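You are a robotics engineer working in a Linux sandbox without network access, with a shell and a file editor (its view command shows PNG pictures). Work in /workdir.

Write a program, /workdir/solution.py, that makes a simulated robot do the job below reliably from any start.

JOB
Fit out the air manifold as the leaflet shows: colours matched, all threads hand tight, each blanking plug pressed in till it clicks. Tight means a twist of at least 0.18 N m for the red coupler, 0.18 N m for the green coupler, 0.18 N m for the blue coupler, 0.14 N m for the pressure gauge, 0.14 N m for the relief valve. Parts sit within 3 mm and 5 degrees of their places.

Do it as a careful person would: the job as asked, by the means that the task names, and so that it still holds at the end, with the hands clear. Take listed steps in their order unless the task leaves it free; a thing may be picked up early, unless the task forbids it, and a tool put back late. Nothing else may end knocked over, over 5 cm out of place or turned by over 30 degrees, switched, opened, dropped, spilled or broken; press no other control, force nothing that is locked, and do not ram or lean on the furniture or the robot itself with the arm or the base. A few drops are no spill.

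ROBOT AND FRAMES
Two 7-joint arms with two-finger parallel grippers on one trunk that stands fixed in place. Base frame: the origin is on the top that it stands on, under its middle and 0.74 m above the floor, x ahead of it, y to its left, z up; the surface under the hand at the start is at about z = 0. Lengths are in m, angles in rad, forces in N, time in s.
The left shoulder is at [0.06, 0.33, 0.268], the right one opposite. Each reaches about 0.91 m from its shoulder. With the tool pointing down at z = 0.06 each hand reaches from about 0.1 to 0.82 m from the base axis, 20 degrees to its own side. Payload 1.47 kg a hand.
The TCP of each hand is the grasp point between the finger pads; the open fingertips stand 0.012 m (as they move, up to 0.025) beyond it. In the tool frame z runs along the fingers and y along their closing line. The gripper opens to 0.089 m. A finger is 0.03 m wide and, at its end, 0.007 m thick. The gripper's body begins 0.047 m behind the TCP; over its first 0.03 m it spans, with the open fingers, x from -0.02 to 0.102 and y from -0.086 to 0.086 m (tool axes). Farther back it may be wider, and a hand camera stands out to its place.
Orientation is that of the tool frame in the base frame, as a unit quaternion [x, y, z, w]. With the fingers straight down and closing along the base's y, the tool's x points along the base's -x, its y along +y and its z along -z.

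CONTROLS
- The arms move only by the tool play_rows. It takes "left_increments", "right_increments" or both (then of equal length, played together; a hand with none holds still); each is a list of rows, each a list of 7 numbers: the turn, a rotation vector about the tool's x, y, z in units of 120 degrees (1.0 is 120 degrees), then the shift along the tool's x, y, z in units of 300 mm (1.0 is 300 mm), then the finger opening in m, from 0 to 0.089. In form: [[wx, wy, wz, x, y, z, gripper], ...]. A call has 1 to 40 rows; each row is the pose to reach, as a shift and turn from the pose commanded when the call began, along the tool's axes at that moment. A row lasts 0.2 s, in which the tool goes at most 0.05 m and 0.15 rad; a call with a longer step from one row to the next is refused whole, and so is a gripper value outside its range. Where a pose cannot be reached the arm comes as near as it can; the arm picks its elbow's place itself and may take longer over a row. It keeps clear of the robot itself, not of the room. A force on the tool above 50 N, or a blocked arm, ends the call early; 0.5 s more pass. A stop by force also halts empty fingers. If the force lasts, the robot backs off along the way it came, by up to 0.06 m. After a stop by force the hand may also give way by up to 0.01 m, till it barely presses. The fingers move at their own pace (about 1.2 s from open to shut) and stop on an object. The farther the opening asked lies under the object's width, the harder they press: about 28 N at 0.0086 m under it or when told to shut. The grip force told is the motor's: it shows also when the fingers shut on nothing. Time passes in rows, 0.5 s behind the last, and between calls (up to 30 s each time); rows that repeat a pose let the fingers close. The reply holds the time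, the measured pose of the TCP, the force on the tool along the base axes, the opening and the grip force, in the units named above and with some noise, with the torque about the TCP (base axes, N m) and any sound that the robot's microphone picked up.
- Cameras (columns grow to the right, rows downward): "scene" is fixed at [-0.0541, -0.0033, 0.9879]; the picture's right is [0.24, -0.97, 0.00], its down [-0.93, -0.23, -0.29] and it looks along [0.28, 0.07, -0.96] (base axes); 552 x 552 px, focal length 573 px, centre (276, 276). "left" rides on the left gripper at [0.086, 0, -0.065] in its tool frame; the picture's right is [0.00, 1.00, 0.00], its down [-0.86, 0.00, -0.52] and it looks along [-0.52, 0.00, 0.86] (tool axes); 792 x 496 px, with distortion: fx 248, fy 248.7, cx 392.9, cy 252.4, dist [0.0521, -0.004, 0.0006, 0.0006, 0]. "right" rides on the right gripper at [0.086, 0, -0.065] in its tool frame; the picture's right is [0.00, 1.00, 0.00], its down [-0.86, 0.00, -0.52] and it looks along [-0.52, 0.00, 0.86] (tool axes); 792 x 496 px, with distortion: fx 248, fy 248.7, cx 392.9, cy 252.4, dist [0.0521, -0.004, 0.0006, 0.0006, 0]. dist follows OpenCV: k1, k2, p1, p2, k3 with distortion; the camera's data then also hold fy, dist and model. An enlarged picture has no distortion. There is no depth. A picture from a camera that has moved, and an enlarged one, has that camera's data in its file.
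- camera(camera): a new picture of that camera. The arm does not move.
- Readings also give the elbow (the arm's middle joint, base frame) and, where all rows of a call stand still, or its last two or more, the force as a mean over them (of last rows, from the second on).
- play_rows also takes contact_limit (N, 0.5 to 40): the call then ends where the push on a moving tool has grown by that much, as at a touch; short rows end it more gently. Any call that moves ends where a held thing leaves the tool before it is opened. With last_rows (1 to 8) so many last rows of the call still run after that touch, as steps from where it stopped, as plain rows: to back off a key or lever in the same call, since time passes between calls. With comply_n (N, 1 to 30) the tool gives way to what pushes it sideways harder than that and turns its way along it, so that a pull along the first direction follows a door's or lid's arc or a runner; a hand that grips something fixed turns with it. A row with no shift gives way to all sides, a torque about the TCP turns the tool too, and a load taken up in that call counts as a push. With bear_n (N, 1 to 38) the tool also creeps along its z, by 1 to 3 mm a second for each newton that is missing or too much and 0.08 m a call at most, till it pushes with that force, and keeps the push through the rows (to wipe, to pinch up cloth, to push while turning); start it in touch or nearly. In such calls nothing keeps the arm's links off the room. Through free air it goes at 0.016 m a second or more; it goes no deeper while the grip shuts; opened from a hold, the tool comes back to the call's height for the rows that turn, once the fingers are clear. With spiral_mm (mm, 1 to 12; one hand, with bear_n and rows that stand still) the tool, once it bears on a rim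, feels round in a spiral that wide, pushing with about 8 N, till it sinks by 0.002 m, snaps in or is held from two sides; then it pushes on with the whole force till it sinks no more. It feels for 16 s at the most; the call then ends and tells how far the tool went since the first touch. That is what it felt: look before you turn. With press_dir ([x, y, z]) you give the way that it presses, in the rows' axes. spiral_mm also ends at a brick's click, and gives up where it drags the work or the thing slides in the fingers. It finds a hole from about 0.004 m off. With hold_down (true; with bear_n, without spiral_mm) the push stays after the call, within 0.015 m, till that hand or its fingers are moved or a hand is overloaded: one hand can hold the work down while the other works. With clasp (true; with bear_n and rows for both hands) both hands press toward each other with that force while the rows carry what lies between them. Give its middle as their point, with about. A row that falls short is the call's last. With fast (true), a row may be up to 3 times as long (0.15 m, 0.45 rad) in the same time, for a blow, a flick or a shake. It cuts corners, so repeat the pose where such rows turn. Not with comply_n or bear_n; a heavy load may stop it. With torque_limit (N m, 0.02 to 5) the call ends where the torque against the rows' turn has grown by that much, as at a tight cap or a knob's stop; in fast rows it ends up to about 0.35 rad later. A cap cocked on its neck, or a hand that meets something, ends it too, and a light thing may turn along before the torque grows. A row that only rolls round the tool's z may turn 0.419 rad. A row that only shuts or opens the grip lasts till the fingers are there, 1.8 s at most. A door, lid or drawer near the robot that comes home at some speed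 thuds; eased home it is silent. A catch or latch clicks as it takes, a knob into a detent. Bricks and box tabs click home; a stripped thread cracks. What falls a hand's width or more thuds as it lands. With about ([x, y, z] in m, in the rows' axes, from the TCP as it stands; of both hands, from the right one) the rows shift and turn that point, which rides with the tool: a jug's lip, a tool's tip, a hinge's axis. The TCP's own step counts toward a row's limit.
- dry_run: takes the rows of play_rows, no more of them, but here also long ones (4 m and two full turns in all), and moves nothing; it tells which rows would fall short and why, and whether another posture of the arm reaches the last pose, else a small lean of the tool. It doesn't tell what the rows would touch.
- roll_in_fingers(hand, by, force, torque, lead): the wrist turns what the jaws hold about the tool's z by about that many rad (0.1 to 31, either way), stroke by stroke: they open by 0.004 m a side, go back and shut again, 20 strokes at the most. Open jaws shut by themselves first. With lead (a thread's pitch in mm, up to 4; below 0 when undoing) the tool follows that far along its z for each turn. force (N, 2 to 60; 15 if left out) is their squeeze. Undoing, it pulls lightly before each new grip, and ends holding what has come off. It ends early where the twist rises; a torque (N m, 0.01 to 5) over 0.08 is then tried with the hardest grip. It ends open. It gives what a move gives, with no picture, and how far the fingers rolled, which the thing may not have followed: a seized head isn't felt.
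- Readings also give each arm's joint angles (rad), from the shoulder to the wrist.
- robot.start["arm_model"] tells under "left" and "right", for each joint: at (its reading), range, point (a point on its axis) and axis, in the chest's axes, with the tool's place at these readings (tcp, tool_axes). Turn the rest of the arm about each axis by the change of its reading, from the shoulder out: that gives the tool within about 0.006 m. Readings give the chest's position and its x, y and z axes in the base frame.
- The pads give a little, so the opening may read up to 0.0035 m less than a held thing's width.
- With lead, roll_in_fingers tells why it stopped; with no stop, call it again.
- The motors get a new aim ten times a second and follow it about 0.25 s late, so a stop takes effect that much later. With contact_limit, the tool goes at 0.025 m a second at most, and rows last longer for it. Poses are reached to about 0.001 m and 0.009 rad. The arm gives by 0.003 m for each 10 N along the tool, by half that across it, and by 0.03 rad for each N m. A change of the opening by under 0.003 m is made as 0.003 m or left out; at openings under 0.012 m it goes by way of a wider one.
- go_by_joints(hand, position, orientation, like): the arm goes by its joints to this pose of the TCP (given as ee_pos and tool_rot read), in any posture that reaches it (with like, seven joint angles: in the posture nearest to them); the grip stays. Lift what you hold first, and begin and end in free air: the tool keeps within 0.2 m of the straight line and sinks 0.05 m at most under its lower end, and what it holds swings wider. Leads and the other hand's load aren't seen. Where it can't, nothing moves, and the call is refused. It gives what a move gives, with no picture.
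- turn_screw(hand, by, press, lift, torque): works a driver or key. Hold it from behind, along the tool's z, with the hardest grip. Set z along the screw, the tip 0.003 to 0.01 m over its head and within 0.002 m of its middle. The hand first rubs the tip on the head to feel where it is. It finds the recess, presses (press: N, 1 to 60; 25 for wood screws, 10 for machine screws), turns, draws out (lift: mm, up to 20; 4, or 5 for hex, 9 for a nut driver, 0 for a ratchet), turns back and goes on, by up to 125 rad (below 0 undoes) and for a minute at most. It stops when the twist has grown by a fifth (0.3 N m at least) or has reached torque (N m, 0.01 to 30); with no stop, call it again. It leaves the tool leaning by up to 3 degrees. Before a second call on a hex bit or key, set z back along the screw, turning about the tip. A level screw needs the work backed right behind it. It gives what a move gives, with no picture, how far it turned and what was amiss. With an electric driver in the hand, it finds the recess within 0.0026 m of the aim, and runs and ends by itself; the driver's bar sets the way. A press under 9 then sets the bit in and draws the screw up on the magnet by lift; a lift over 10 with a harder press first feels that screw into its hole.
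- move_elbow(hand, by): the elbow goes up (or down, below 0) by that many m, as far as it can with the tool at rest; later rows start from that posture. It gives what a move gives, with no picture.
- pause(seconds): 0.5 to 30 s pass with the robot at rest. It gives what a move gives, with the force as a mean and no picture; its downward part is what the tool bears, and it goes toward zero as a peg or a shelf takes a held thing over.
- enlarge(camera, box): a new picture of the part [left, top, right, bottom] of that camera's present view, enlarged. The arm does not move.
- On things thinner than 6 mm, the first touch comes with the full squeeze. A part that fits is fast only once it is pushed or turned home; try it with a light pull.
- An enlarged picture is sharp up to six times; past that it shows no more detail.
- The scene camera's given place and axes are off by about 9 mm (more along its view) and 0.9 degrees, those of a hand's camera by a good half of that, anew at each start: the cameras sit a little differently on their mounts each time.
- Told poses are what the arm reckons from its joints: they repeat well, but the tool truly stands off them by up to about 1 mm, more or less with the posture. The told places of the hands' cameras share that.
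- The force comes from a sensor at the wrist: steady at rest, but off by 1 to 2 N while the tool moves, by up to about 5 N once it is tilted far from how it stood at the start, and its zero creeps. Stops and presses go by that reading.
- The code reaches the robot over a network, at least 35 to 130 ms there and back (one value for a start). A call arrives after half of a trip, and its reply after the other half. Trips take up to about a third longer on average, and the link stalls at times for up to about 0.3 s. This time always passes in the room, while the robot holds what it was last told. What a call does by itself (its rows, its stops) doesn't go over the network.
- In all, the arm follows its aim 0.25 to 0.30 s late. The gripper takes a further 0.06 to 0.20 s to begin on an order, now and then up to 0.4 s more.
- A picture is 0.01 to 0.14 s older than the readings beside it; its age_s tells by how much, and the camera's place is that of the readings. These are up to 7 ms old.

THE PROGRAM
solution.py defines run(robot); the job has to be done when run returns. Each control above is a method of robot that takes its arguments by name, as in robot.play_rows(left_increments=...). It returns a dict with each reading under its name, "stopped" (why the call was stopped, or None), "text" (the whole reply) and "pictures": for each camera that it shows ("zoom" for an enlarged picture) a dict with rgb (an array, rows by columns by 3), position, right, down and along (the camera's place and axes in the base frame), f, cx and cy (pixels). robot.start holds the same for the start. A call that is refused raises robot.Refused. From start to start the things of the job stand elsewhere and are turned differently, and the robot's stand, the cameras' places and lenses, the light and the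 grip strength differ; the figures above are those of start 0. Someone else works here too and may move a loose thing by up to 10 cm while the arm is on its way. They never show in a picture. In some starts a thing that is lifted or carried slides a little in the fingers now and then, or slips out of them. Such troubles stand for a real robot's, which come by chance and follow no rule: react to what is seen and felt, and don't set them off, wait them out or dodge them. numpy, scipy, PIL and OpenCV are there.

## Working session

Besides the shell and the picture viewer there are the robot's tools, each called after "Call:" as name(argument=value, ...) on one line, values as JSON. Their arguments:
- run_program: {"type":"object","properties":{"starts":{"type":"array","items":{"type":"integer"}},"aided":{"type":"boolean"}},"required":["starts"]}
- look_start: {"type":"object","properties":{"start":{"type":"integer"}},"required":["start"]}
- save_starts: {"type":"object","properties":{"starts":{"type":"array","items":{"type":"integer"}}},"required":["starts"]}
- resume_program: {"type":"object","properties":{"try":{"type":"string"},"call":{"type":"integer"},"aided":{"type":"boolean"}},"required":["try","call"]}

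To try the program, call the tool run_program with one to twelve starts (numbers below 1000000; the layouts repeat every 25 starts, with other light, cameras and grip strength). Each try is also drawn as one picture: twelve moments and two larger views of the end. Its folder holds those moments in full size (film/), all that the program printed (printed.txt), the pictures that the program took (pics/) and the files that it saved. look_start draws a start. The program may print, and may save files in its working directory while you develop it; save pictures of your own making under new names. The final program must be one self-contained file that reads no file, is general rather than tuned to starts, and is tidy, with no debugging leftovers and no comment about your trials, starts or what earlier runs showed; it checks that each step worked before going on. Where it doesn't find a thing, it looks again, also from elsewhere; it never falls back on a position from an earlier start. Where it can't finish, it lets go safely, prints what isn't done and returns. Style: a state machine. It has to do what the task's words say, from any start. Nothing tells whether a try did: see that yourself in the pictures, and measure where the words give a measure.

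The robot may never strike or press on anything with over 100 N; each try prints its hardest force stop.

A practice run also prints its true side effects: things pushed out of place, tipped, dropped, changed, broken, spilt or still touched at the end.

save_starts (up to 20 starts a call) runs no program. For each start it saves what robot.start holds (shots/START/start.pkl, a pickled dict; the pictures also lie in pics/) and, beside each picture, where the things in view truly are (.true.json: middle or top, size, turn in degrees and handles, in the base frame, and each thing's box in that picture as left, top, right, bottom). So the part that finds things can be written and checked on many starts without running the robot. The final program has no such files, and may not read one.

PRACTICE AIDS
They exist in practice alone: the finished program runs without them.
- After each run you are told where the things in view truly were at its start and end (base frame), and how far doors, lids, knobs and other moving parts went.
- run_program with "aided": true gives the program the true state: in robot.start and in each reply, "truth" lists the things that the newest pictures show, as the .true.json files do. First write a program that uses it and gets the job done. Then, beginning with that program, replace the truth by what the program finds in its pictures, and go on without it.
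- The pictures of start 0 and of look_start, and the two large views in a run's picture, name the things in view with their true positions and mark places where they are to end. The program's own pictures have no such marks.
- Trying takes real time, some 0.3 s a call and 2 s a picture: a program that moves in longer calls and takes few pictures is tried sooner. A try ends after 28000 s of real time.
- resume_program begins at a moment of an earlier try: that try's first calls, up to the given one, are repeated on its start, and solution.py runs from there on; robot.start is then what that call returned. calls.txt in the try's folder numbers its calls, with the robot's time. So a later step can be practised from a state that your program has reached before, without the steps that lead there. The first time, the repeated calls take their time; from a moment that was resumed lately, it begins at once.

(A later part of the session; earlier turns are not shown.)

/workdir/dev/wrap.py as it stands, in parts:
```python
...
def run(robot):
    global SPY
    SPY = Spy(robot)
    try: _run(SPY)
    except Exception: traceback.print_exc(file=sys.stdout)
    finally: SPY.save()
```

```bash
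cd /workdir && ls && ls src dev runs && wc -l src/*.py dev/*.py && cat src/00_head.py src/10_kin.py
```

```text
__pycache__
dev
pics
runs
shots
solution.py
src
start0
v
dev:
body.py
cam.py
d1.py
e1.py
e2.py
e3.py
e4.py
e5.py
fitbody.py
kin.py
lay.pkl
layouts.py
mk.sh
sheet.py
showbody.py
t1.py
wrap.py
xlib.py

runs:
003_start5
004_start5
005_start0
006_start0
007_start0
008_start6
009_start1
010_start0
011_start0
012_start0

src:
00_head.py
10_kin.py
20_view.py
30_find.py
40_plan.py
50_arm.py
   45 src/00_head.py
   87 src/10_kin.py
   50 src/20_view.py
   75 src/30_find.py
  173 src/40_plan.py
  118 src/50_arm.py
   28 dev/body.py
   23 dev/cam.py
   44 dev/d1.py
   17 dev/e1.py
   21 dev/e2.py
   20 dev/e3.py
   23 dev/e4.py
   32 dev/e5.py
   26 dev/fitbody.py
   25 dev/kin.py
   33 dev/layouts.py
   14 dev/sheet.py
   15 dev/showbody.py
    8 dev/t1.py
   28 dev/wrap.py
   41 dev/xlib.py
  946 total
"""Fits out the air manifold in the leaflet's order: rings, couplers, gauge, relief valve, plugs."""
from dataclasses import dataclass, field
from itertools import combinations, product

import cv2
import numpy as np
from scipy.ndimage import gaussian_filter1d, map_coordinates
from scipy.optimize import least_squares
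from scipy.spatial.transform import Rotation

UP = np.array([0.0, 0.0, 1.0])
SIDES = ("left", "right")


class Setback(Exception):
    """A step did not work; the state machine looks again and decides how to go on."""


def norm(v):
    return np.linalg.norm(v, axis=-1)


def unit(v):
    return np.asarray(v, float) / norm(v)[..., None]


def heading(angle):
    return np.stack([np.cos(angle), np.sin(angle), 0 * angle], -1)


def azimuth(v):
    return np.arctan2(v[..., 1], v[..., 0])


def wrap(angle):
    return (angle + np.pi) % (2 * np.pi) - np.pi


def at_height(point, z):
    return np.array([point[0], point[1], z], float)


def tool_down(yaw, lean=0.0):
    """Tool axes with the fingers down and the camera toward yaw; a positive lean raises the camera."""
    return Rotation.from_euler("ZY", [yaw, -lean]).as_matrix() @ np.diag([1.0, -1.0, -1.0])


# ---------------------------------------------------------------- the robot's shape

FOLDED = np.array([0, 0, 0, np.pi, 0, 0, 0.0])
# Balls that cover the right arm when folded: link, x, y, z from its foot, radius.
ARM_BALLS = np.array([
    [0, 0, 0, -.01, .063], [0, 0, 0, .04, .047], [0, 0, 0, .065, .047], [0, 0, 0, .09, .047],
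    [0, 0, 0, .115, .047], [0, 0, 0, .14, .047], [1, 0, 0, .165, .043], [1, 0, 0, .19, .043],
    [1, 0, 0, .215, .041], [1, 0, 0, .24, .041], [1, 0, 0, .267, .058], [1, 0, .04, .267, .047],
    [2, 0, .08, .267, .05], [2, 0, .08, .32, .05], [2, 0, .04, .37, .05], [2, 0, 0, .37, .052],
    [2, 0, 0, .42, .048], [3, 0, 0, .47, .047], [3, .02, 0, .52, .047], [3, .052, 0, .56, .055],
    [4, .052, -.07, .56, .052], [4, .09, -.07, .51, .043], [4, .13, -.04, .47, .045],
    [4, .13, 0, .47, .048], [4, .13, 0, .41, .04], [5, .13, 0, .36, .04], [5, .13, -.035, .315, .03],
    [5, .13, -.065, .27, .03], [5, .13, -.05, .218, .045], [6, .13, .02, .218, .045],
    [6, .206, 0, .218, .039], [6, .206, 0, .185, .033], [6, .206, 0, .16, .033]])
# Balls that cover the right hand: x, y, z in the tool frame, radius, share of the opening added to y.
HAND_BALLS = np.array([
    [0, 0, -.16, .037, 0], [-.035, -.008, -.144, .012, 0], [-.032, .008, -.086, .025, 0],
    [0, .012, -.125, .03, 0], [0, -.012, -.125, .03, 0], [0, .02, -.09, .029, 0],
    [0, -.02, -.09, .029, 0], [0, .02, -.068, .026, 0], [0, -.02, -.068, .026, 0],
    [.055, 0, -.095, .012, 0], [.086, 0, -.067, .021, 0], [0, .022, -.05, .022, .5],
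    [0, -.022, -.05, .022, -.5], [0, .008, -.015, .015, .5], [0, -.008, -.015, .015, -.5],
    [0, .002, .009, .01, .5], [0, -.002, .009, .01, -.5]])
FINGER_BALLS = 4
# Balls that cover the camera mast between the arms: x, y, z, radius.
MAST_BALLS = np.array(
    [[0, 0, .02, .05], [0, 0, .06, .04]]
    + [[x, y, .102, .014] for x in (.058, .035, .01, -.02, -.05, -.08) for y in (-.015, .015)]
    + [[-.18 * h, 0, .115 + h, .022] for h in np.arange(0, .7, .035)])


class Chain:
    """Kinematics of one arm; every method takes a batch of joint vectors."""

    def __init__(self, start, side):
        model, chest = start["arm_model"][side], np.array(start["chest position"])
        self.zero, self.limits = np.array(model["at"]), np.array(model["range"])
        self.points, self.axes = np.array(model["point"]) + chest, unit(model["axis"])
        self.tcp = np.array(model["tcp"]) + chest
        self.tool = Rotation.from_matrix(np.array(model["tool_axes"]).T).as_matrix()
        self.foot = at_height(self.points[0], 0)
        self.mirror = np.array([1, -1 if side == "left" else 1, 1])
        links = ARM_BALLS[:, 0].astype(int)
        turns, shifts = self.frames(FOLDED)
        centres = ARM_BALLS[:, 1:4] * self.mirror + self.foot
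        self.ball_places = np.einsum("kji,kj->ki", turns[0, links], centres - shifts[0, links])
        self.links = np.r_[links, np.full(len(HAND_BALLS), 7)]
        self.radii = np.r_[ARM_BALLS[:, 4], HAND_BALLS[:, 3]]

    def frames(self, joints):
        joints = np.atleast_2d(joints)
        turns, shifts = [np.tile(np.eye(3), (len(joints), 1, 1))], [np.zeros((len(joints), 3))]
        for axis, point, angle in zip(self.axes, self.points, (joints - self.zero).T):
            turn = Rotation.from_rotvec(np.outer(angle, axis)).as_matrix()
            shifts.append(shifts[-1] + np.einsum("nij,nj->ni", turns[-1], point - turn @ point))
            turns.append(turns[-1] @ turn)
        return np.stack(turns, 1), np.stack(shifts, 1)

    def pose(self, joints):
        turns, shifts = self.frames(joints)
        return turns[:, 7] @ self.tcp + shifts[:, 7], turns[:, 7] @ self.tool

    def balls(self, joints, opening):
        turns, shifts = self.frames(joints)
        links = self.links[:len(ARM_BALLS)]
        arm = np.einsum("nkij,kj->nki", turns[:, links], self.ball_places) + shifts[:, links]
        hand = (HAND_BALLS[:, :3] + np.outer(HAND_BALLS[:, 4], [0, opening, 0])) * self.mirror
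        hand = hand @ self.tool.T + self.tcp
        return np.concatenate([arm, np.einsum("nij,kj->nki", turns[:, 7], hand) + shifts[:, 7:]], 1)

    def solve(self, position, axes, joints, rounds=30):
        """Moves the joints by least change to the tool pose; returns them and which got there."""
        joints = np.array(np.atleast_2d(joints), float)
        for _ in range(rounds):
            turns, shifts = self.frames(joints)
            tcp = turns[:, 7] @ self.tcp + shifts[:, 7]
            twist = Rotation.from_matrix(axes @ (turns[:, 7] @ self.tool).transpose(0, 2, 1))
            error = np.concatenate([position - tcp, 0.3 * twist.as_rotvec()], 1)
            spin = np.einsum("nkij,kj->nki", turns[:, :7], self.axes)
            pivot = np.einsum("nkij,kj->nki", turns[:, :7], self.points) + shifts[:, :7]
            jac = np.concatenate([np.cross(spin, tcp[:, None] - pivot), 0.3 * spin], 2)
            gram = jac.transpose(0, 2, 1) @ jac + 1e-4 * np.eye(6)
            step = (jac @ np.linalg.solve(gram, error[..., None]))[..., 0]
            joints += step * np.minimum(1, 0.4 / (np.abs(step).max(1, keepdims=True) + 1e-9))
            joints[:, :6] = np.clip(joints[:, :6], *(self.limits[:6] + [0.02, -0.02]).T)
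        return joints, norm(error) < 5e-4
```

```bash
cd /workdir && cat src/20_view.py src/30_find.py
```

```text
# ---------------------------------------------------------------- pictures

class View:
    """One picture with its camera; mount is the camera's shift and turn from its told place."""

    def __init__(self, picture, mount=np.zeros(6)):
        self.rgb = np.asarray(picture["rgb"])
        axes = np.column_stack([picture["right"], picture["down"], picture["along"]])
        self.told = np.array(picture["position"], float), Rotation.from_matrix(axes).as_matrix()
        self.focus = np.array([picture["f"], picture.get("fy", picture["f"])])
        self.centre = np.array([picture["cx"], picture["cy"]]) - 0.5
        self.dist = np.array(picture.get("dist", np.zeros(5)), float)
        self.size = np.array(self.rgb.shape[1::-1])
        self.set_mount(mount)

    def set_mount(self, mount):
        position, axes = self.told
        self.position = position + axes @ mount[:3]
        self.axes = axes @ Rotation.from_rotvec(mount[3:]).as_matrix()

    def project(self, points):
        local = (np.asarray(points, float) - self.position) @ self.axes
        depth = np.maximum(local[..., 2], 0.35 * norm(local))
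        x, y = local[..., 0] / depth, local[..., 1] / depth
        k1, k2, p1, p2, k3 = self.dist
        r2 = x * x + y * y
        gain = 1 + r2 * (k1 + r2 * (k2 + r2 * k3))
        bent = np.stack([x * gain + 2 * p1 * x * y + p2 * (r2 + 2 * x * x),
                         y * gain + p1 * (r2 + 2 * y * y) + 2 * p2 * x * y], -1)
        return np.where(local[..., 2:] >= depth[..., None], bent * self.focus + self.centre, -1e3)

    def sees(self, points, margin=0):
        pixels = self.project(points)
        return np.all((pixels >= margin) & (pixels <= self.size - 1 - margin), axis=-1)

    def rays(self, pixels):
        flat = (np.asarray(pixels, float).reshape(-1, 1, 2) - self.centre) / self.focus
        flat = cv2.undistortPoints(flat, np.eye(3), self.dist).reshape(np.shape(pixels))
        return unit(np.concatenate([flat, np.ones(flat.shape[:-1] + (1,))], -1) @ self.axes.T)

    def on_plane(self, pixels, z):
        rays = self.rays(pixels)
        return self.position + rays * (z - self.position[2]) / np.minimum(rays[..., 2:], -1e-3)

    def sample(self, points, image=None):
        """Colours at points of the room, given as a two-dimensional array of points."""
        pixels = self.project(points).astype(np.float32)
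        return cv2.remap(self.rgb if image is None else image, pixels, None, cv2.INTER_LINEAR)


# ---------------------------------------------------------------- finding things

COLOURS = ("red", "green", "blue")
HUES = {"red": (0, 11), "green": (132, 40), "blue": (228, 20), "yellow": (50, 11)}
MANIFOLD_TOP, STUD_TOP = 0.040, 0.058
TAG_OFFSET = 0.0165
PORTS = {"gauge": 0.135, "red": 0.0625, "green": 0.0, "blue": -0.0625, "valve": -0.135}
FREE_DEPTH = 0.42


def colour_mask(rgb, colour):
    hsv = cv2.cvtColor(cv2.GaussianBlur(rgb, (0, 0), 0.7).astype(np.float32) / 255, cv2.COLOR_RGB2HSV)
    hue, spread = HUES[colour]
    strong = {"red": 0.45, "green": 0.25, "blue": 0.42, "yellow": 0.4}[colour]
    return (np.abs((hsv[..., 0] - hue + 180) % 360 - 180) < spread) & (hsv[..., 1] > strong) & (hsv[..., 2] > 0.1)


def blobs(view, mask, z):
    """Middle and area of each patch of the mask, as if it lay level at this height."""
    count, labels, stats, middles = cv2.connectedComponentsWithStats(mask.astype(np.uint8))
    found = []
    for k in range(1, count):
        if stats[k, cv2.CC_STAT_AREA] >= 6:
            middle, right, below = view.on_plane(middles[k] + [[0, 0], [1, 0], [0, 1]], z)
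            found.append((middle, stats[k, cv2.CC_STAT_AREA] * norm(np.cross(right - middle, below - middle))))
    return found


@dataclass
class Manifold:
    """Where the manifold lies: its middle stud at table height, and the way to its inlet."""
    middle: np.ndarray
    along: np.ndarray

    @property
    def back(self):
        return np.cross(self.along, UP)

    def stud(self, port):
        return at_height(self.middle + PORTS[port] * self.along, STUD_TOP)


def find_manifold(view):
    """Looks for the red, green and blue tags in a row; gives the manifold or None."""
    tags = [[middle for middle, area in blobs(view, colour_mask(view.rgb, colour), MANIFOLD_TOP)
             if 1.2e-4 < area < 1.2e-3 and norm(middle) < 0.8] for colour in COLOURS]
    best, least = None, 0.014
    for red, green in product(*tags[:2]):
        if abs(norm(red - green) - PORTS["red"]) > 0.01:
            continue
        for blue in tags[2]:
            misfit = norm(red + blue - 2 * green) + abs(norm(red - blue) - 2 * PORTS["red"])
            along = unit(red - blue)
            if misfit < least and along[1] > 0:
                middle = (red + green + blue) / 3 + TAG_OFFSET * np.cross(along, UP)
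                best, least = Manifold(at_height(middle, 0), along), misfit
    return best


class Bench:
    """What is known of the things on the table."""

    def __init__(self):
        self.manifold = None

    def depth(self, points):
        """How far points lie behind the manifold, toward the leaflet and the wall."""
        if self.manifold is None:
            return points[..., 0] - 0.2
        return (points - self.manifold.middle) @ self.manifold.back

    def obstacles(self, skip=None):
        return np.zeros((0, 4))
```

```bash
cd /workdir && cat src/40_plan.py src/50_arm.py dev/d1.py dev/wrap.py dev/mk.sh
```

```text
# ---------------------------------------------------------------- postures and routes

TRAVEL_HEIGHT = 0.18
SELF_GAP = 0.023
LEANS = (0.0, -0.13, -0.24)


def ball_gaps(centres, radii, others, other_radii):
    """For each posture, the least gap between its balls and the other balls."""
    others = np.broadcast_to(others, centres.shape[:1] + others.shape[-2:])
    squares = ((centres ** 2).sum(-1)[:, :, None] + (others ** 2).sum(-1)[:, None]
               - 2 * centres @ others.transpose(0, 2, 1))
    return (np.sqrt(np.maximum(squares, 0)) - radii[:, None] - other_radii).min((1, 2))


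def is_flipped(joints):
    """Close to its own foot an arm only reaches down with the wrist turned over."""
    return np.abs(joints[..., 4]) > np.pi / 2


@dataclass
class Station:
    """A way to bring one hand down to a point: the posture at the top and the tool's turn."""
    cost: float
    joints: np.ndarray
    yaw: float
    lean: float
    column: np.ndarray

    @property
    def axes(self):
        return tool_down(self.yaw, self.lean)


class Planner:
    """Chooses postures and routes that keep clear of the robot itself and of what was seen."""

    def __init__(self, chains, bench):
        self.chains, self.bench = chains, bench

    def gaps(self, side, joints, opening, skip=None):
        """How much room each posture has to spare, the other arm's moving links aside."""
        chain = self.chains[side]
        other = self.chains[SIDES[side == "left"]]
        balls, radii, links = chain.balls(joints, opening), chain.radii, chain.links
        moving, outer, inner = links >= 2, links >= 5, links <= 2
        column = ARM_BALLS[(ARM_BALLS[:, 0] <= 1) & (ARM_BALLS[:, 2] == 0), 1:]
        fixed = np.vstack([MAST_BALLS, column + np.r_[other.foot, 0]])
        low = balls[..., 2] - radii
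        gaps = [ball_gaps(balls[:, outer], radii[outer], balls[:, inner], radii[inner]) - SELF_GAP,
                ball_gaps(balls[:, moving], radii[moving], fixed[:, :3], fixed[:, 3]) - SELF_GAP,
                low[:, (links >= 3) & (links < 7)].min(1) - 0.05,
                low[:, links == 7][:, :-FINGER_BALLS].min(1) - 0.008]
        things = self.bench.obstacles(skip)
        if len(things):
            gaps.append(ball_gaps(balls[:, outer], radii[outer], things[:, :3], things[:, 3]) - 0.002)
        gaps.append(FREE_DEPTH - (self.bench.depth(balls[:, moving]) + radii[moving]).max(1))
        return np.min(gaps, axis=0)

    def slack(self, side, joints):
        limits = self.chains[side].limits
        return np.minimum(joints - limits[:, 0], limits[:, 1] - joints)

    def seeds(self, side, position):
        chain = self.chains[side]
        turn = chain.mirror[1] * azimuth(position - chain.foot)
        plain = [[turn + s, -0.5, -s, 2.5, -s / 2, 1.1, 0] for s in (0, -0.6, 0.6)]
        flipped = [[turn + s, -0.5, -0.8 * s, 2.7, 2.7, -0.9, 0] for s in (0.6, 1.0, 1.4)]
        return np.array(plain + flipped)

    def postures(self, side, position, turns):
        """Postures for each of the tool's turns, and the index of the turn that each serves."""
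        chain = self.chains[side]
        seeds = self.seeds(side, position)
        index = np.repeat(np.arange(len(turns)), len(seeds))
        joints, axes = np.tile(seeds, (len(turns), 1)), turns[index]
        rolled = np.einsum("nji,nj->ni", chain.pose(joints)[1], axes[:, :, 0])
        joints[:, 6] = chain.mirror[1] * azimuth(rolled)
        joints, solved = chain.solve(position, axes, joints)
        joints[:, 6] = wrap(joints[:, 6])
        solved &= ~is_flipped(joints) | ((joints[:, 4] > 0) & (joints[:, 5] < 0))
        solved &= is_flipped(joints) | (joints[:, 5] > 0)
        return joints[solved], index[solved]

    def top_of(self, point):
        """Where a hand starts its way down: over the point, but not close to a shoulder."""
        top = at_height(point, TRAVEL_HEIGHT)
        for foot, room in [(c.foot, 0.165) for c in self.chains.values()] + [(np.zeros(3), 0.17)]:
            away = at_height(point, 0) - foot
            top = top + unit(away) * max(0.0, room - norm(away))
        return top

    def stations(self, side, point, opening, lean, now, skip=None, roll=0.0, yaws=None):
        """All ways down to the point for this hand, the best first."""
        chain = self.chains[side]
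        yaws = np.arange(-np.pi, np.pi, np.pi / 15) if yaws is None else np.asarray(yaws)
        turns = np.array([tool_down(yaw, lean) for yaw in yaws])
        top, over = self.top_of(point), point + 0.045 * UP
        joints, index = self.postures(side, top, turns)
        if not len(joints):
            return []
        column, fits = [joints], np.ones(len(joints), bool)
        for position in ((top + over) / 2, over, point):
            joints, solved = chain.solve(position, turns[index], joints, rounds=8)
            column.append(joints)
            fits &= solved
        for turn in (-roll, roll) if roll else ():
            column.append(joints + turn * np.eye(7)[6])
        column = np.stack(column, 1)
        flat = column.reshape(-1, 7)
        gaps = self.gaps(side, flat, opening, skip).reshape(len(column), -1).min(1)
        slack = self.slack(side, column).min(1)
        fits &= (gaps > 0) & (slack.min(1) > 0.04)
        hand = chain.balls(joints, opening)[:, chain.links == 7]
        cost = (3 * np.maximum(0, 1 - gaps / 0.025) ** 2
                + 2 * (np.maximum(0, 1 - slack / [.4, .4, .4, .2, .2, .3, .5]) ** 2).sum(1)
                + 8 * np.maximum(0, self.bench.depth(hand).max(1) - 0.1)
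                + 0.3 * np.abs(column[:, 0, 2]) + 0.04 * np.abs(column[:, 0] - now).sum(1) + 12 * abs(lean))
        return [Station(cost[k], column[k, 0], yaws[index[k]], lean, column[k])
                for k in np.argsort(cost) if fits[k]]

    def leg(self, start, goal):
        count = 2 + int(np.abs(goal - start).max() / 0.1)
        return np.linspace(start, goal, count)

    def route(self, side, start, goal, opening, loaded=False, other_balls=None):
        """Postures to pass on the way from start to goal, or None."""
        chain = self.chains[side]
        ends = np.array([start, goal])
        least_gap = min(0.004, self.gaps(side, ends, opening).min() - 0.002)
        positions, axes = chain.pose(ends)
        floor = positions[:, 2].min() - 0.015
        upright = min(0.85, -axes[:, 2, 2].max() - 0.02) if loaded else -0.5

        def is_free(a, b):
            joints = self.leg(a, b)
            positions, axes = chain.pose(joints)
            if positions[:, 2].min() < min(floor, 0.2) or -axes[:, 2, 2].max() < upright:
                return False
            if other_balls is not None:
                if ball_gaps(chain.balls(joints, opening), chain.radii, *other_balls).min() < 0.03:
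                    return False
            return self.gaps(side, joints, opening).min() >= least_gap

        if is_free(start, goal):
            return [goal]
        vias = self.vias(side, {bool(flip) for flip in is_flipped(ends)})
        vias = np.vstack([np.c_[vias[:, :6], np.full(len(vias), roll)]
                          for roll in (start[6], ends[:, 6].mean(), goal[6])])
        vias = vias[self.gaps(side, vias, opening) > 0.01]
        out, back = norm(vias - start), norm(vias - goal)
        leaves = [k for k in np.argsort(out)[:60] if is_free(start, vias[k])]
        arrives = [k for k in np.argsort(back)[:60] if is_free(vias[k], goal)]
        pairs = sorted(product(leaves, arrives),
                       key=lambda p: out[p[0]] + norm(vias[p[0]] - vias[p[1]]) + back[p[1]] + (p[0] != p[1]))
        for a, b in pairs[:400]:
            if a == b or is_free(vias[a], vias[b]):
                return [vias[a], goal] if a == b else [vias[a], vias[b], goal]
        return None

    def vias(self, side, flips):
        """Roomy postures all round the arm's foot, with the tool pointing down."""
        chain = self.chains[side]
        ring = []
        for flip, reach, height in product(sorted(flips), (0.21, 0.3), (0.21, 0.32)):
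            position = chain.foot + [reach, 0, height]
            seed = self.seeds(side, position)[3 * flip]
            joints = chain.solve(position, tool_down(np.pi * flip), seed)[0][0]
            ring += [joints + turn * np.eye(7)[0] for turn in np.arange(-2.8, 2.81, 0.4)]
        ring = np.array(ring)
        return ring[self.slack(side, ring)[:, :6].min(1) > 0.03]


# ---------------------------------------------------------------- moving an arm

WIDE_OPEN = 0.089
ROW_TURN, ROW_SHIFT = np.radians(120), 0.3


class Arm:
    """One arm with its hand and camera; readings is shared by both arms."""

    def __init__(self, robot, side, readings):
        self.robot, self.side, self.readings = robot, side, readings
        self.chain = Chain(robot.start, side)
        self.opening = min(WIDE_OPEN, round(self.width, 3))
        self.mount = np.zeros(6)
        self.calibrated = False
        self.grasp = None

    @property
    def position(self):
        return np.array(self.readings[self.side + "_ee_pos"])

    @property
    def axes(self):
        return Rotation.from_quat(self.readings[self.side + "_tool_rot"]).as_matrix()

    @property
    def joints(self):
        return np.array(self.readings[self.side + "_joint angles"])

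    @property
    def width(self):
        return self.readings[self.side + "_grip_width"]

    def balls(self):
        return self.chain.balls(self.joints, self.opening)[0], self.chain.radii

    def command(self, name, **arguments):
        try:
            reply = getattr(self.robot, name)(**arguments)
        except self.robot.Refused as refusal:
            raise Setback(f"{name} was refused: {refusal}") from None
        self.readings.update({key: value for key, value in reply.items() if key.startswith(SIDES)})
        return reply

    def play(self, rows, **limits):
        return self.command("play_rows", **{self.side + "_increments": rows}, **limits)

    def rows_along(self, points, axes=None, pace=0.03):
        """Rows that pass the points in turn; the tool takes its new axes on the first stretch."""
        here, frame = self.position, self.axes
        turn = np.zeros(3) if axes is None else Rotation.from_matrix(frame.T @ axes).as_rotvec()
        rows, shift, turned = [], np.zeros(3), np.zeros(3)
        for point in points:
            goal = (point - here) @ frame
            count = int(max(norm(goal - shift) / pace, norm(turn - turned) / 0.13)) + 1
            for share in np.arange(1, count + 1) / count:
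                rows.append([*((turned + share * (turn - turned)) / ROW_TURN).tolist(),
                             *((shift + share * (goal - shift)) / ROW_SHIFT).tolist(), float(self.opening)])
            shift, turned = goal, turn
        return rows

    def can_reach(self, points, axes=None):
        rows = self.rows_along(points, axes, pace=0.02)
        return "fall short" not in self.command("dry_run", **{self.side + "_increments": rows})["text"]

    def glide(self, *points, axes=None, pace=0.03, **limits):
        """Moves through free air; anything that stops the move is a setback."""
        reply = self.play(self.rows_along(points, axes, pace), **limits)
        if reply["stopped"] or norm(self.position - points[-1]) > 0.004:
            raise Setback(f"the {self.side} hand did not get there: {reply['stopped'] or 'out of reach'}")

    def settle(self, point, axes=None):
        """Takes out what is left of the error after a move."""
        for _ in range(3):
            if norm(self.position - point) < 0.0003:
                break
            self.glide(point, axes=axes)

    def grip(self, opening):
        self.opening = opening
        return self.play([[0, 0, 0, 0, 0, 0, float(opening)]])

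    def swing(self, goal):
        """Goes to a posture by the joints, in pieces short enough to keep to the planned line."""
        start = self.joints
        count = int(np.abs((goal - start) * [1, 1, 1, 1, 1, 1.4, 0.3]).max() / 1.0) + 1
        for joints in np.linspace(start, goal, count + 1)[1:]:
            position, axes = self.chain.pose(joints)
            reply = self.command("go_by_joints", hand=self.side, position=position[0].tolist(), like=joints.tolist(),
                                 orientation=Rotation.from_matrix(axes[0]).as_quat().tolist())
            if reply["stopped"]:
                raise Setback(f"the {self.side} arm was stopped on its way: {reply['stopped']}")

    def look(self):
        return View(self.command("camera", camera=self.side)["pictures"][self.side], self.mount)

    def expected_view(self):
        """The camera's present place and lens, without a new picture."""
        start = self.robot.start
        picture = dict(start["pictures"][self.side])
        turn = self.axes @ Rotation.from_quat(start[self.side + "_tool_rot"]).as_matrix().T
        picture["position"] = self.position + turn @ (picture["position"] - np.array(start[self.side + "_ee_pos"]))
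        picture.update({key: turn @ picture[key] for key in ("right", "down", "along")})
        return View(picture, self.mount)

    def look_closely(self, point, radius):
        """An enlarged picture of the ball of this radius round the point, or None if out of view."""
        view = self.expected_view()
        if not view.sees(point, margin=12):
            return None
        reach = np.abs(view.project(point + radius * np.vstack([view.axes.T[:2], -view.axes.T[:2]]))
                       - view.project(point)).max(0)
        half = view.size / 2 * np.clip((2 * reach / view.size).max(), 1 / 6, 0.5)
        middle = np.clip(view.project(point), half, view.size - half)
        box = np.round(np.r_[middle - half, middle + half]).astype(int).tolist()
        return View(self.command("enlarge", camera=self.side, box=box)["pictures"]["zoom"], self.mount)

def run(robot):
    readings=dict(robot.start); arms={s:Arm(robot,s,readings) for s in SIDES}; bench=Bench()
    pl=Planner({s:a.chain for s,a in arms.items()},bench)
    for c in ('scene','left','right'): bench.manifold=bench.manifold or find_manifold(View(robot.start['pictures'][c]))
    def go(a,q):
        o=arms[SIDES[a.side=='left']]
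        route=pl.route(a.side,a.joints,q,a.opening,other_balls=o.balls())
        if route is None: print('no route',a.side,q); return False
        for j in route: a.swing(j)
        return True
    def to(a,p,yaw):
        q,_=pl.postures(a.side,np.array(p),np.array([tool_down(yaw)]))
        q=q[~is_flipped(q)]; q=q[(pl.gaps(a.side,q,a.opening)>0)&(pl.slack(a.side,q).min(1)>0.1)]
        if not len(q): print('no posture',a.side,p,yaw); return False
        return go(a,q[np.argmin(np.abs(q[:,2]))])
    for a in arms.values():
        if a.position[2]<0.33: a.glide(at_height(a.position,0.33))
    for a in arms.values():
        s=1 if a.side=='left' else -1
        if to(a,[0.27,0.18*s,0.33],np.pi):
            robot.tag='survey'; v=a.look(); bench.manifold=find_manifold(v) or bench.manifold
    m=bench.manifold; print('manifold',m)
    for a in arms.values():
        robot.tag='parts'
        for t in robot.truth:
            if t['name'] not in('leaflet','parts board','can of leak finder') and np.sign((t['centre']-m.middle)@m.along)==np.sign(a.chain.foot[1]):
                robot.tag='part '+t['name']; a.look_closely(np.array(t['centre']),0.04)
    for a in arms.values():
        o=arms[SIDES[a.side=='left']]
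        port=min(PORTS,key=lambda p:abs(norm(m.stud(p)-a.chain.foot)-0.3))
        st=[s for s in pl.stations(a.side,at_height(m.stud(port),0.115),0.089,0,a.joints,roll=1.2) if not is_flipped(s.joints)]
        if not st: print('no station'); continue
        st=st[0]
        if ball_gaps(a.chain.balls(st.column,0.089),a.chain.radii,*o.balls()).min()<0.05:
            s=1 if o.side=='left' else -1
            to(o,o.chain.foot+heading(azimuth(m.back)+s*1.0)*0.24+[0,0,0.33],azimuth(m.back)+s*1.0)
        if not go(a,st.joints): continue
        for z,dy in ((0.18,0),(0.18,-1.2),(0.115,-1.2),(0.115,0),(0.115,1.2),(0.18,1.2)):
            a.glide(at_height(m.stud(port),z),axes=tool_down(st.yaw+dy))
            robot.tag='calw'; a.look()
            for p in PORTS:
                if norm(m.stud(p)-m.stud(port))<0.08: robot.tag='cal '+p; a.look_closely(m.stud(p),0.02)
        to(a,[0.27,0.2*(1 if a.side=='left' else -1),0.33],np.pi)


# ---- development logging
import pickle, time, traceback, sys
np.set_printoptions(precision=4, suppress=True, linewidth=200)
class Spy:
    def __init__(s, robot):
        s.r = robot; s.start = robot.start; s.Refused = robot.Refused; s.log = []; s.n = 0; s.tag = ''; s.clock = 0; s.truth = robot.start.get('truth')
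    def __getattr__(s, name):
        def call(**kw):
            try: r = getattr(s.r, name)(**kw)
            except s.Refused as e:
                s.log.append(dict(n=s.n, name=name, kw=kw, refused=str(e), tag=s.tag)); raise
            s.n += 1; s.clock = r.get('clock', s.clock)
            d = {k: v for k, v in r.items() if k != 'pictures'}
            d['pictures'] = {c: {a: b for a, b in p.items() if a != 'rgb'} for c, p in r['pictures'].items()}
            s.log.append(dict(n=s.n, name=name, kw=kw, reply=d, tag=s.tag))
            return r
        return call
    def save(s): pickle.dump(s.log, open('log.pkl', 'wb'))
def short(r): return ' | '.join(l for l in r['text'].split('\n') if not l.startswith(('left_','right_','chest','clock')))
_run = run
def run(robot):
    global SPY
    SPY = Spy(robot)
    try: _run(SPY)
    except Exception: traceback.print_exc(file=sys.stdout)
    finally: SPY.save()
#!/bin/bash
# mk.sh [driver]: builds solution.py; with a driver, that replaces the job
cd /workdir
if [ "$1" = final ]; then cat src/*.py > solution.py; else cat src/*.py $1 dev/wrap.py > solution.py; fi
python3 -m py_compile solution.py
```

Call:
run_program(starts=[0,3,4], aided=true)

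```text
start 0: the program ran to its end; ended at 44 s after 80 calls; force stops 0; side effects: none; picture: runs/013_start0/film.png
truly, at the start (base frame, m): sealing ring middle [0.263, 0.385, 0.015], turned -114.0 degrees; sealing ring middle [0.231, 0.312, 0.015], turned -114.0 degrees; sealing ring middle [0.212, -0.199, 0.015], turned -55.0 degrees; red coupler middle [0.291, 0.285, 0.028], turned -114.0 degrees; red blanking plug middle [0.352, 0.259, 0.027], turned -114.0 degrees; green coupler middle [0.266, -0.162, 0.028], turned -55.0 degrees; green blanking plug middle [0.321, -0.124, 0.027], turned -55.0 degrees; blue coupler middle [0.312, -0.227, 0.028], turned -55.0 degrees; blue blanking plug middle [0.366, -0.19, 0.027], turned -55.0 degrees; pressure gauge middle [0.366, 0.342, 0.024], turned -114.0 degrees; relief valve middle [0.258, -0.265, 0.029], turned -55.0 degrees; leaflet middle [0.562, 0.105, 0.133], turned -86.0 degrees; parts board middle [0.289, -0.195, 0.011], turned -55.0 degrees; parts board middle [0.307, 0.322, 0.011], turned -114.0 degrees
truly, at the end (base frame, m): sealing ring middle [0.263, 0.385, 0.015], turned -114.0 degrees; sealing ring middle [0.231, 0.312, 0.015], turned -114.0 degrees; sealing ring middle [0.212, -0.199, 0.015], turned -55.0 degrees; red coupler middle [0.291, 0.285, 0.028], turned -114.0 degrees; red blanking plug middle [0.352, 0.259, 0.027], turned -114.0 degrees; green coupler middle [0.266, -0.162, 0.028], turned -55.0 degrees; green blanking plug middle [0.321, -0.124, 0.027], turned -55.0 degrees; blue coupler middle [0.312, -0.227, 0.028], turned -55.0 degrees; blue blanking plug middle [0.366, -0.19, 0.027], turned -55.0 degrees; pressure gauge middle [0.366, 0.342, 0.024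], turned -114.0 degrees; relief valve middle [0.258, -0.265, 0.029], turned -55.0 degrees; parts board middle [0.289, -0.195, 0.011], turned -55.0 degrees; parts board middle [0.307, 0.322, 0.011], turned -114.0 degrees; leaflet middle [0.562, 0.105, 0.133], turned -86.0 degrees
manifold Manifold(middle=array([0.205 , 0.0142, 0.    ]), along=array([-0.0006,  1.    ,  0.    ]))

start 3: the program ran to its end; ended at 45 s after 75 calls; force stops 0; side effects: none; picture: runs/013_start3/film.png
truly, at the start (base frame, m): sealing ring middle [0.26, 0.322, 0.015], turned -60.0 degrees; sealing ring middle [0.3, 0.253, 0.015], turned -60.0 degrees; sealing ring middle [0.179, -0.162, 0.015], turned -83.0 degrees; red coupler middle [0.357, 0.286, 0.028], turned -60.0 degrees; red blanking plug middle [0.414, 0.319, 0.027], turned -60.0 degrees; green coupler middle [0.245, -0.154, 0.028], turned -83.0 degrees; green blanking plug middle [0.31, -0.146, 0.026], turned -83.0 degrees; blue coupler middle [0.254, -0.233, 0.028], turned -83.0 degrees; blue blanking plug middle [0.319, -0.226, 0.026], turned -83.0 degrees; pressure gauge middle [0.355, 0.379, 0.024], turned -60.0 degrees; relief valve middle [0.188, -0.241, 0.029], turned -83.0 degrees; parts board middle [0.249, -0.194, 0.011], turned -83.0 degrees; leaflet middle [0.585, 0.041, 0.133], turned -91.0 degrees; parts board middle [0.337, 0.321, 0.011], turned -60.0 degrees
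truly, at the end (base frame, m): sealing ring middle [0.26, 0.322, 0.015], turned -60.0 degrees; sealing ring middle [0.3, 0.253, 0.015], turned -60.0 degrees; sealing ring middle [0.179, -0.162, 0.015], turned -83.0 degrees; red coupler middle [0.357, 0.286, 0.028], turned -60.0 degrees; red blanking plug middle [0.414, 0.319, 0.027], turned -60.0 degrees; green coupler middle [0.245, -0.154, 0.028], turned -83.0 degrees; green blanking plug middle [0.31, -0.146, 0.026], turned -83.0 degrees; blue coupler middle [0.254, -0.233, 0.028], turned -83.0 degrees; blue blanking plug middle [0.319, -0.226, 0.026], turned -83.0 degrees; pressure gauge middle [0.355, 0.379, 0.024], turned -60.0 degrees; relief valve middle [0.188, -0.241, 0.029], turned -83.0 degrees; parts board middle [0.249, -0.194, 0.011], turned -83.0 degrees; parts board middle [0.337, 0.321, 0.011], turned -60.0 degrees; leaflet middle [0.585, 0.041, 0.133], turned -91.0 degrees
manifold Manifold(middle=array([0.1987, 0.0294, 0.    ]), along=array([-0.008,  1.   ,  0.   ]))

start 4: the program ran to its end; ended at 42 s after 74 calls; force stops 0; side effects: none; picture: runs/013_start4/film.png
truly, at the start (base frame, m): sealing ring middle [0.294, 0.309, 0.015], turned -91.0 degrees; sealing ring middle [0.292, 0.229, 0.015], turned -91.0 degrees; sealing ring middle [0.253, -0.16, 0.015], turned -113.0 degrees; red coupler middle [0.358, 0.228, 0.028], turned -91.0 degrees; red blanking plug middle [0.424, 0.227, 0.027], turned -91.0 degrees; green coupler middle [0.314, -0.186, 0.028], turned -113.0 degrees; green blanking plug middle [0.375, -0.212, 0.027], turned -113.0 degrees; blue coupler middle [0.283, -0.26, 0.028], turned -113.0 degrees; blue blanking plug middle [0.343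, -0.285, 0.027], turned -113.0 degrees; pressure gauge middle [0.405, 0.309, 0.024], turned -91.0 degrees; relief valve middle [0.222, -0.234, 0.029], turned -113.0 degrees; parts board middle [0.298, -0.223, 0.011], turned -113.0 degrees; leaflet middle [0.576, 0.02, 0.133], turned -90.0 degrees; parts board middle [0.359, 0.268, 0.011], turned -91.0 degrees
truly, at the end (base frame, m): sealing ring middle [0.294, 0.309, 0.015], turned -91.0 degrees; sealing ring middle [0.292, 0.229, 0.015], turned -91.0 degrees; sealing ring middle [0.253, -0.16, 0.015], turned -113.0 degrees; red coupler middle [0.358, 0.228, 0.028], turned -91.0 degrees; red blanking plug middle [0.424, 0.227, 0.027], turned -91.0 degrees; green coupler middle [0.314, -0.186, 0.028], turned -113.0 degrees; green blanking plug middle [0.375, -0.212, 0.027], turned -113.0 degrees; blue coupler middle [0.283, -0.26, 0.028], turned -113.0 degrees; blue blanking plug middle [0.343, -0.285, 0.027], turned -113.0 degrees; pressure gauge middle [0.405, 0.309, 0.024], turned -91.0 degrees; relief valve middle [0.222, -0.234, 0.029], turned -113.0 degrees; parts board middle [0.298, -0.223, 0.011], turned -113.0 degrees; parts board middle [0.359, 0.268, 0.011], turned -91.0 degrees; leaflet middle [0.576, 0.02, 0.133], turned -90.0 degrees
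manifold Manifold(middle=array([0.1915, 0.0328, 0.    ]), along=array([0.0059, 1.    , 0.    ]))
```

```bash
cd /workdir && cat dev/sheet.py && cat > dev/lg.py <<'E'
import pickle,sys,glob,numpy as np,json
from PIL import Image
def src():
    import types
    m=types.ModuleType('sol'); sys.modules['sol']=m
    code=''.join(open(f).read() for f in sorted(glob.glob('/workdir/src/*.py')))
    exec(compile(code,'sol','exec'),m.__dict__); return m
def load(run):
    if not run.startswith('/'): run='/workdir/runs/'+run
    log=pickle.load(open(run+'/log.pkl','rb'))
    for e in log:
        for c,p in e.get('reply',{}).get('pictures',{}).items():
            p['file']=run+'/pics/%03d_%s.png'%(e['n'],c)
    return log
def pic(e):
    c,p=next(iter(e['reply']['pictures'].items())); p=dict(p); p['rgb']=np.array(Image.open(p['file']).convert('RGB')); return p
E
cd dev && python3 -c "
from lg import *
log=load('013_start0')
for e in log: print(e['n'],e['name'],e['tag'],e['kw'].get('camera',e['kw'].get('hand','')),e['kw'].get('box',''),e.get('reply',{}).get('clock'))
" | head -90; ls ../runs/013_start0/pics | head -20
```

```text
import sys,pickle
from PIL import Image,ImageDraw
def sheet(ims,cols,out,scale=1.0):
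    ims=[im.resize((int(im.width*scale),int(im.height*scale))) if scale!=1 else im for im in ims]
    w=max(i.width for i in ims); h=max(i.height for i in ims)
    W=Image.new('RGB',(w*cols,h*((len(ims)+cols-1)//cols)))
    for j,im in enumerate(ims): W.paste(im,(w*(j%cols),h*(j//cols)))
    W.save(out)
if __name__=='__main__':
    L=pickle.load(open(sys.argv[1]+'/log.pkl','rb'))
    idx=eval(sys.argv[2]); ims=[]
    for i in idx:
        im=Image.fromarray(L[i]['pic']['rgb']); ImageDraw.Draw(im).text((3,3),f"{i} {L[i]['tag']}",fill=(255,255,0)); ims.append(im)
    sheet(ims,int(sys.argv[3]),'v/a.png',float(sys.argv[4]) if len(sys.argv)>4 else 1)
1 play_rows    1.1
2 go_by_joints  left  2.6
3 camera survey left  None
4 go_by_joints survey right  4.5
5 camera survey right  None
6 enlarge part sealing ring left [469, 122, 601, 204] None
7 enlarge part sealing ring left [422, 98, 554, 181] None
8 enlarge part red coupler left [398, 145, 530, 227] None
9 enlarge part red blanking plug left [376, 183, 508, 265] None
10 enlarge part pressure gauge left [426, 189, 558, 272] None
11 enlarge part sealing ring right [313, 83, 445, 165] None
12 enlarge part green coupler right [340, 127, 472, 209] None
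13 enlarge part green blanking plug right [363, 163, 495, 246] None
14 enlarge part blue coupler right [296, 158, 428, 241] None
15 enlarge part blue blanking plug right [321, 190, 453, 273] None
16 enlarge part relief valve right [266, 121, 398, 204] None
17 go_by_joints part relief valve left  8.4
18 play_rows part relief valve   9.3
19 camera calw left  None
20 enlarge cal gauge left [379, 236, 511, 318] None
21 enlarge cal red left [327, 182, 459, 265] None
22 enlarge cal green left [270, 123, 402, 205] None
23 play_rows cal green   12.5
24 camera calw left  None
25 enlarge cal gauge left [415, 151, 547, 234] None
26 enlarge cal red left [326, 182, 458, 265] None
27 enlarge cal green left [259, 206, 391, 289] None
28 play_rows cal green   14.2
29 camera calw left  None
30 enlarge cal gauge left [453, 189, 585, 272] None
31 enlarge cal red left [327, 228, 459, 311] None
32 enlarge cal green left [236, 257, 368, 339] None
33 play_rows cal green   17.3
34 camera calw left  None
35 enlarge cal gauge left [395, 292, 527, 375] None
36 enlarge cal red left [325, 229, 457, 312] None
37 enlarge cal green left [241, 153, 373, 236] None
38 play_rows cal green   20.4
39 camera calw left  None
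40 enlarge cal gauge left [282, 303, 414, 385] None
41 enlarge cal red left [327, 230, 459, 312] None
42 enlarge cal green left [385, 133, 521, 219] None
43 play_rows cal green   22.2
44 camera calw left  None
45 enlarge cal gauge left [292, 244, 424, 327] None
46 enlarge cal red left [325, 182, 457, 265] None
47 enlarge cal green left [365, 109, 497, 191] None
48 go_by_joints cal green left  26.2
49 go_by_joints cal green right  28.7
50 play_rows cal green   29.5
51 camera calw right  None
52 enlarge cal green right [383, 122, 515, 204] None
53 enlarge cal blue right [325, 181, 457, 264] None
54 enlarge cal valve right [273, 235, 405, 317] None
55 play_rows cal valve   32.6
56 camera calw right  None
57 enlarge cal green right [285, 108, 417, 191] None
58 enlarge cal blue right [326, 182, 458, 264] None
59 enlarge cal valve right [361, 244, 493, 326] None
60 play_rows cal valve   34.3
61 camera calw right  None
62 enlarge cal green right [265, 131, 402, 217] None
63 enlarge cal blue right [327, 229, 459, 312] None
64 enlarge cal valve right [372, 303, 504, 386] None
65 play_rows cal valve   37.5
66 camera calw right  None
67 enlarge cal green right [412, 150, 544, 233] None
68 enlarge cal blue right [327, 227, 459, 310] None
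69 enlarge cal valve right [258, 290, 390, 372] None
70 play_rows cal valve   40.6
71 camera calw right  None
72 enlarge cal green right [418, 257, 550, 340] None
73 enlarge cal blue right [326, 228, 458, 311] None
74 enlarge cal valve right [199, 190, 331, 272] None
75 play_rows cal valve   42.4
76 camera calw right  None
77 enlarge cal green right [394, 204, 526, 287] None
78 enlarge cal blue right [326, 181, 458, 263] None
79 enlarge cal valve right [237, 150, 369, 232] None
80 go_by_joints cal valve right  44.4
000_left.json
000_left.png
000_right.json
000_right.png
000_scene.json
000_scene.png
003_left.json
003_left.png
005_right.json
005_right.png
006_zoom.json
006_zoom.png
007_zoom.json
007_zoom.png
008_zoom.json
008_zoom.png
010_zoom.json
010_zoom.png
011_zoom.json
011_zoom.png
```

```bash
cd /workdir && ls runs/013_start0/pics/*.png | xargs -n1 basename | tr '\n' ' '; ls runs/013_start0; du -sh runs; df -h . | tail -1
```

```text
000_left.png 000_right.png 000_scene.png 003_left.png 005_right.png 006_zoom.png 007_zoom.png 008_zoom.png 010_zoom.png 011_zoom.png 012_zoom.png 013_zoom.png 014_zoom.png 015_zoom.png 016_zoom.png 017_zoom.png 020_left.png 021_zoom.png 022_zoom.png 023_zoom.png 026_left.png 027_zoom.png 028_zoom.png 029_zoom.png 031_left.png 032_zoom.png 033_zoom.png 034_zoom.png 036_left.png 037_zoom.png 039_zoom.png 040_zoom.png 042_left.png 043_zoom.png 044_zoom.png 045_zoom.png 047_left.png 048_zoom.png 049_zoom.png 051_zoom.png 056_right.png 057_zoom.png 058_zoom.png 059_zoom.png 061_right.png 062_zoom.png 063_zoom.png 064_zoom.png 067_right.png 068_zoom.png 069_zoom.png 070_zoom.png 072_right.png 073_zoom.png 074_zoom.png 075_zoom.png 078_right.png 079_zoom.png 080_zoom.png 081_zoom.png 083_right.png 084_zoom.png 085_zoom.png 086_zoom.png calls.txt
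film
film.png
log.pkl
pics
printed.txt
solution.py
188M	runs
/dev/vda        252G  1.7G   80G   3% /
```

```bash
cd /workdir && head -30 runs/013_start0/calls.txt | cut -c1-160
```

```text
1 1.1 s play_rows
2 2.6 s go_by_joints
3 2.7 s camera
4 4.5 s go_by_joints
5 4.6 s camera
6 4.8 s enlarge
7 4.9 s enlarge
8 5.0 s enlarge
9 5.2 s enlarge
10 5.3 s enlarge
11 5.4 s enlarge
12 5.5 s enlarge
13 5.7 s enlarge
14 5.8 s enlarge
15 5.9 s enlarge
16 6.0 s enlarge
17 8.4 s go_by_joints
18 9.3 s play_rows
19 9.4 s camera
20 9.5 s enlarge
21 9.6 s enlarge
22 9.7 s enlarge
23 12.5 s play_rows
24 12.6 s camera
25 12.7 s enlarge
26 12.8 s enlarge
27 12.9 s enlarge
28 14.2 s play_rows
29 14.3 s camera
30 14.4 s enlarge
```

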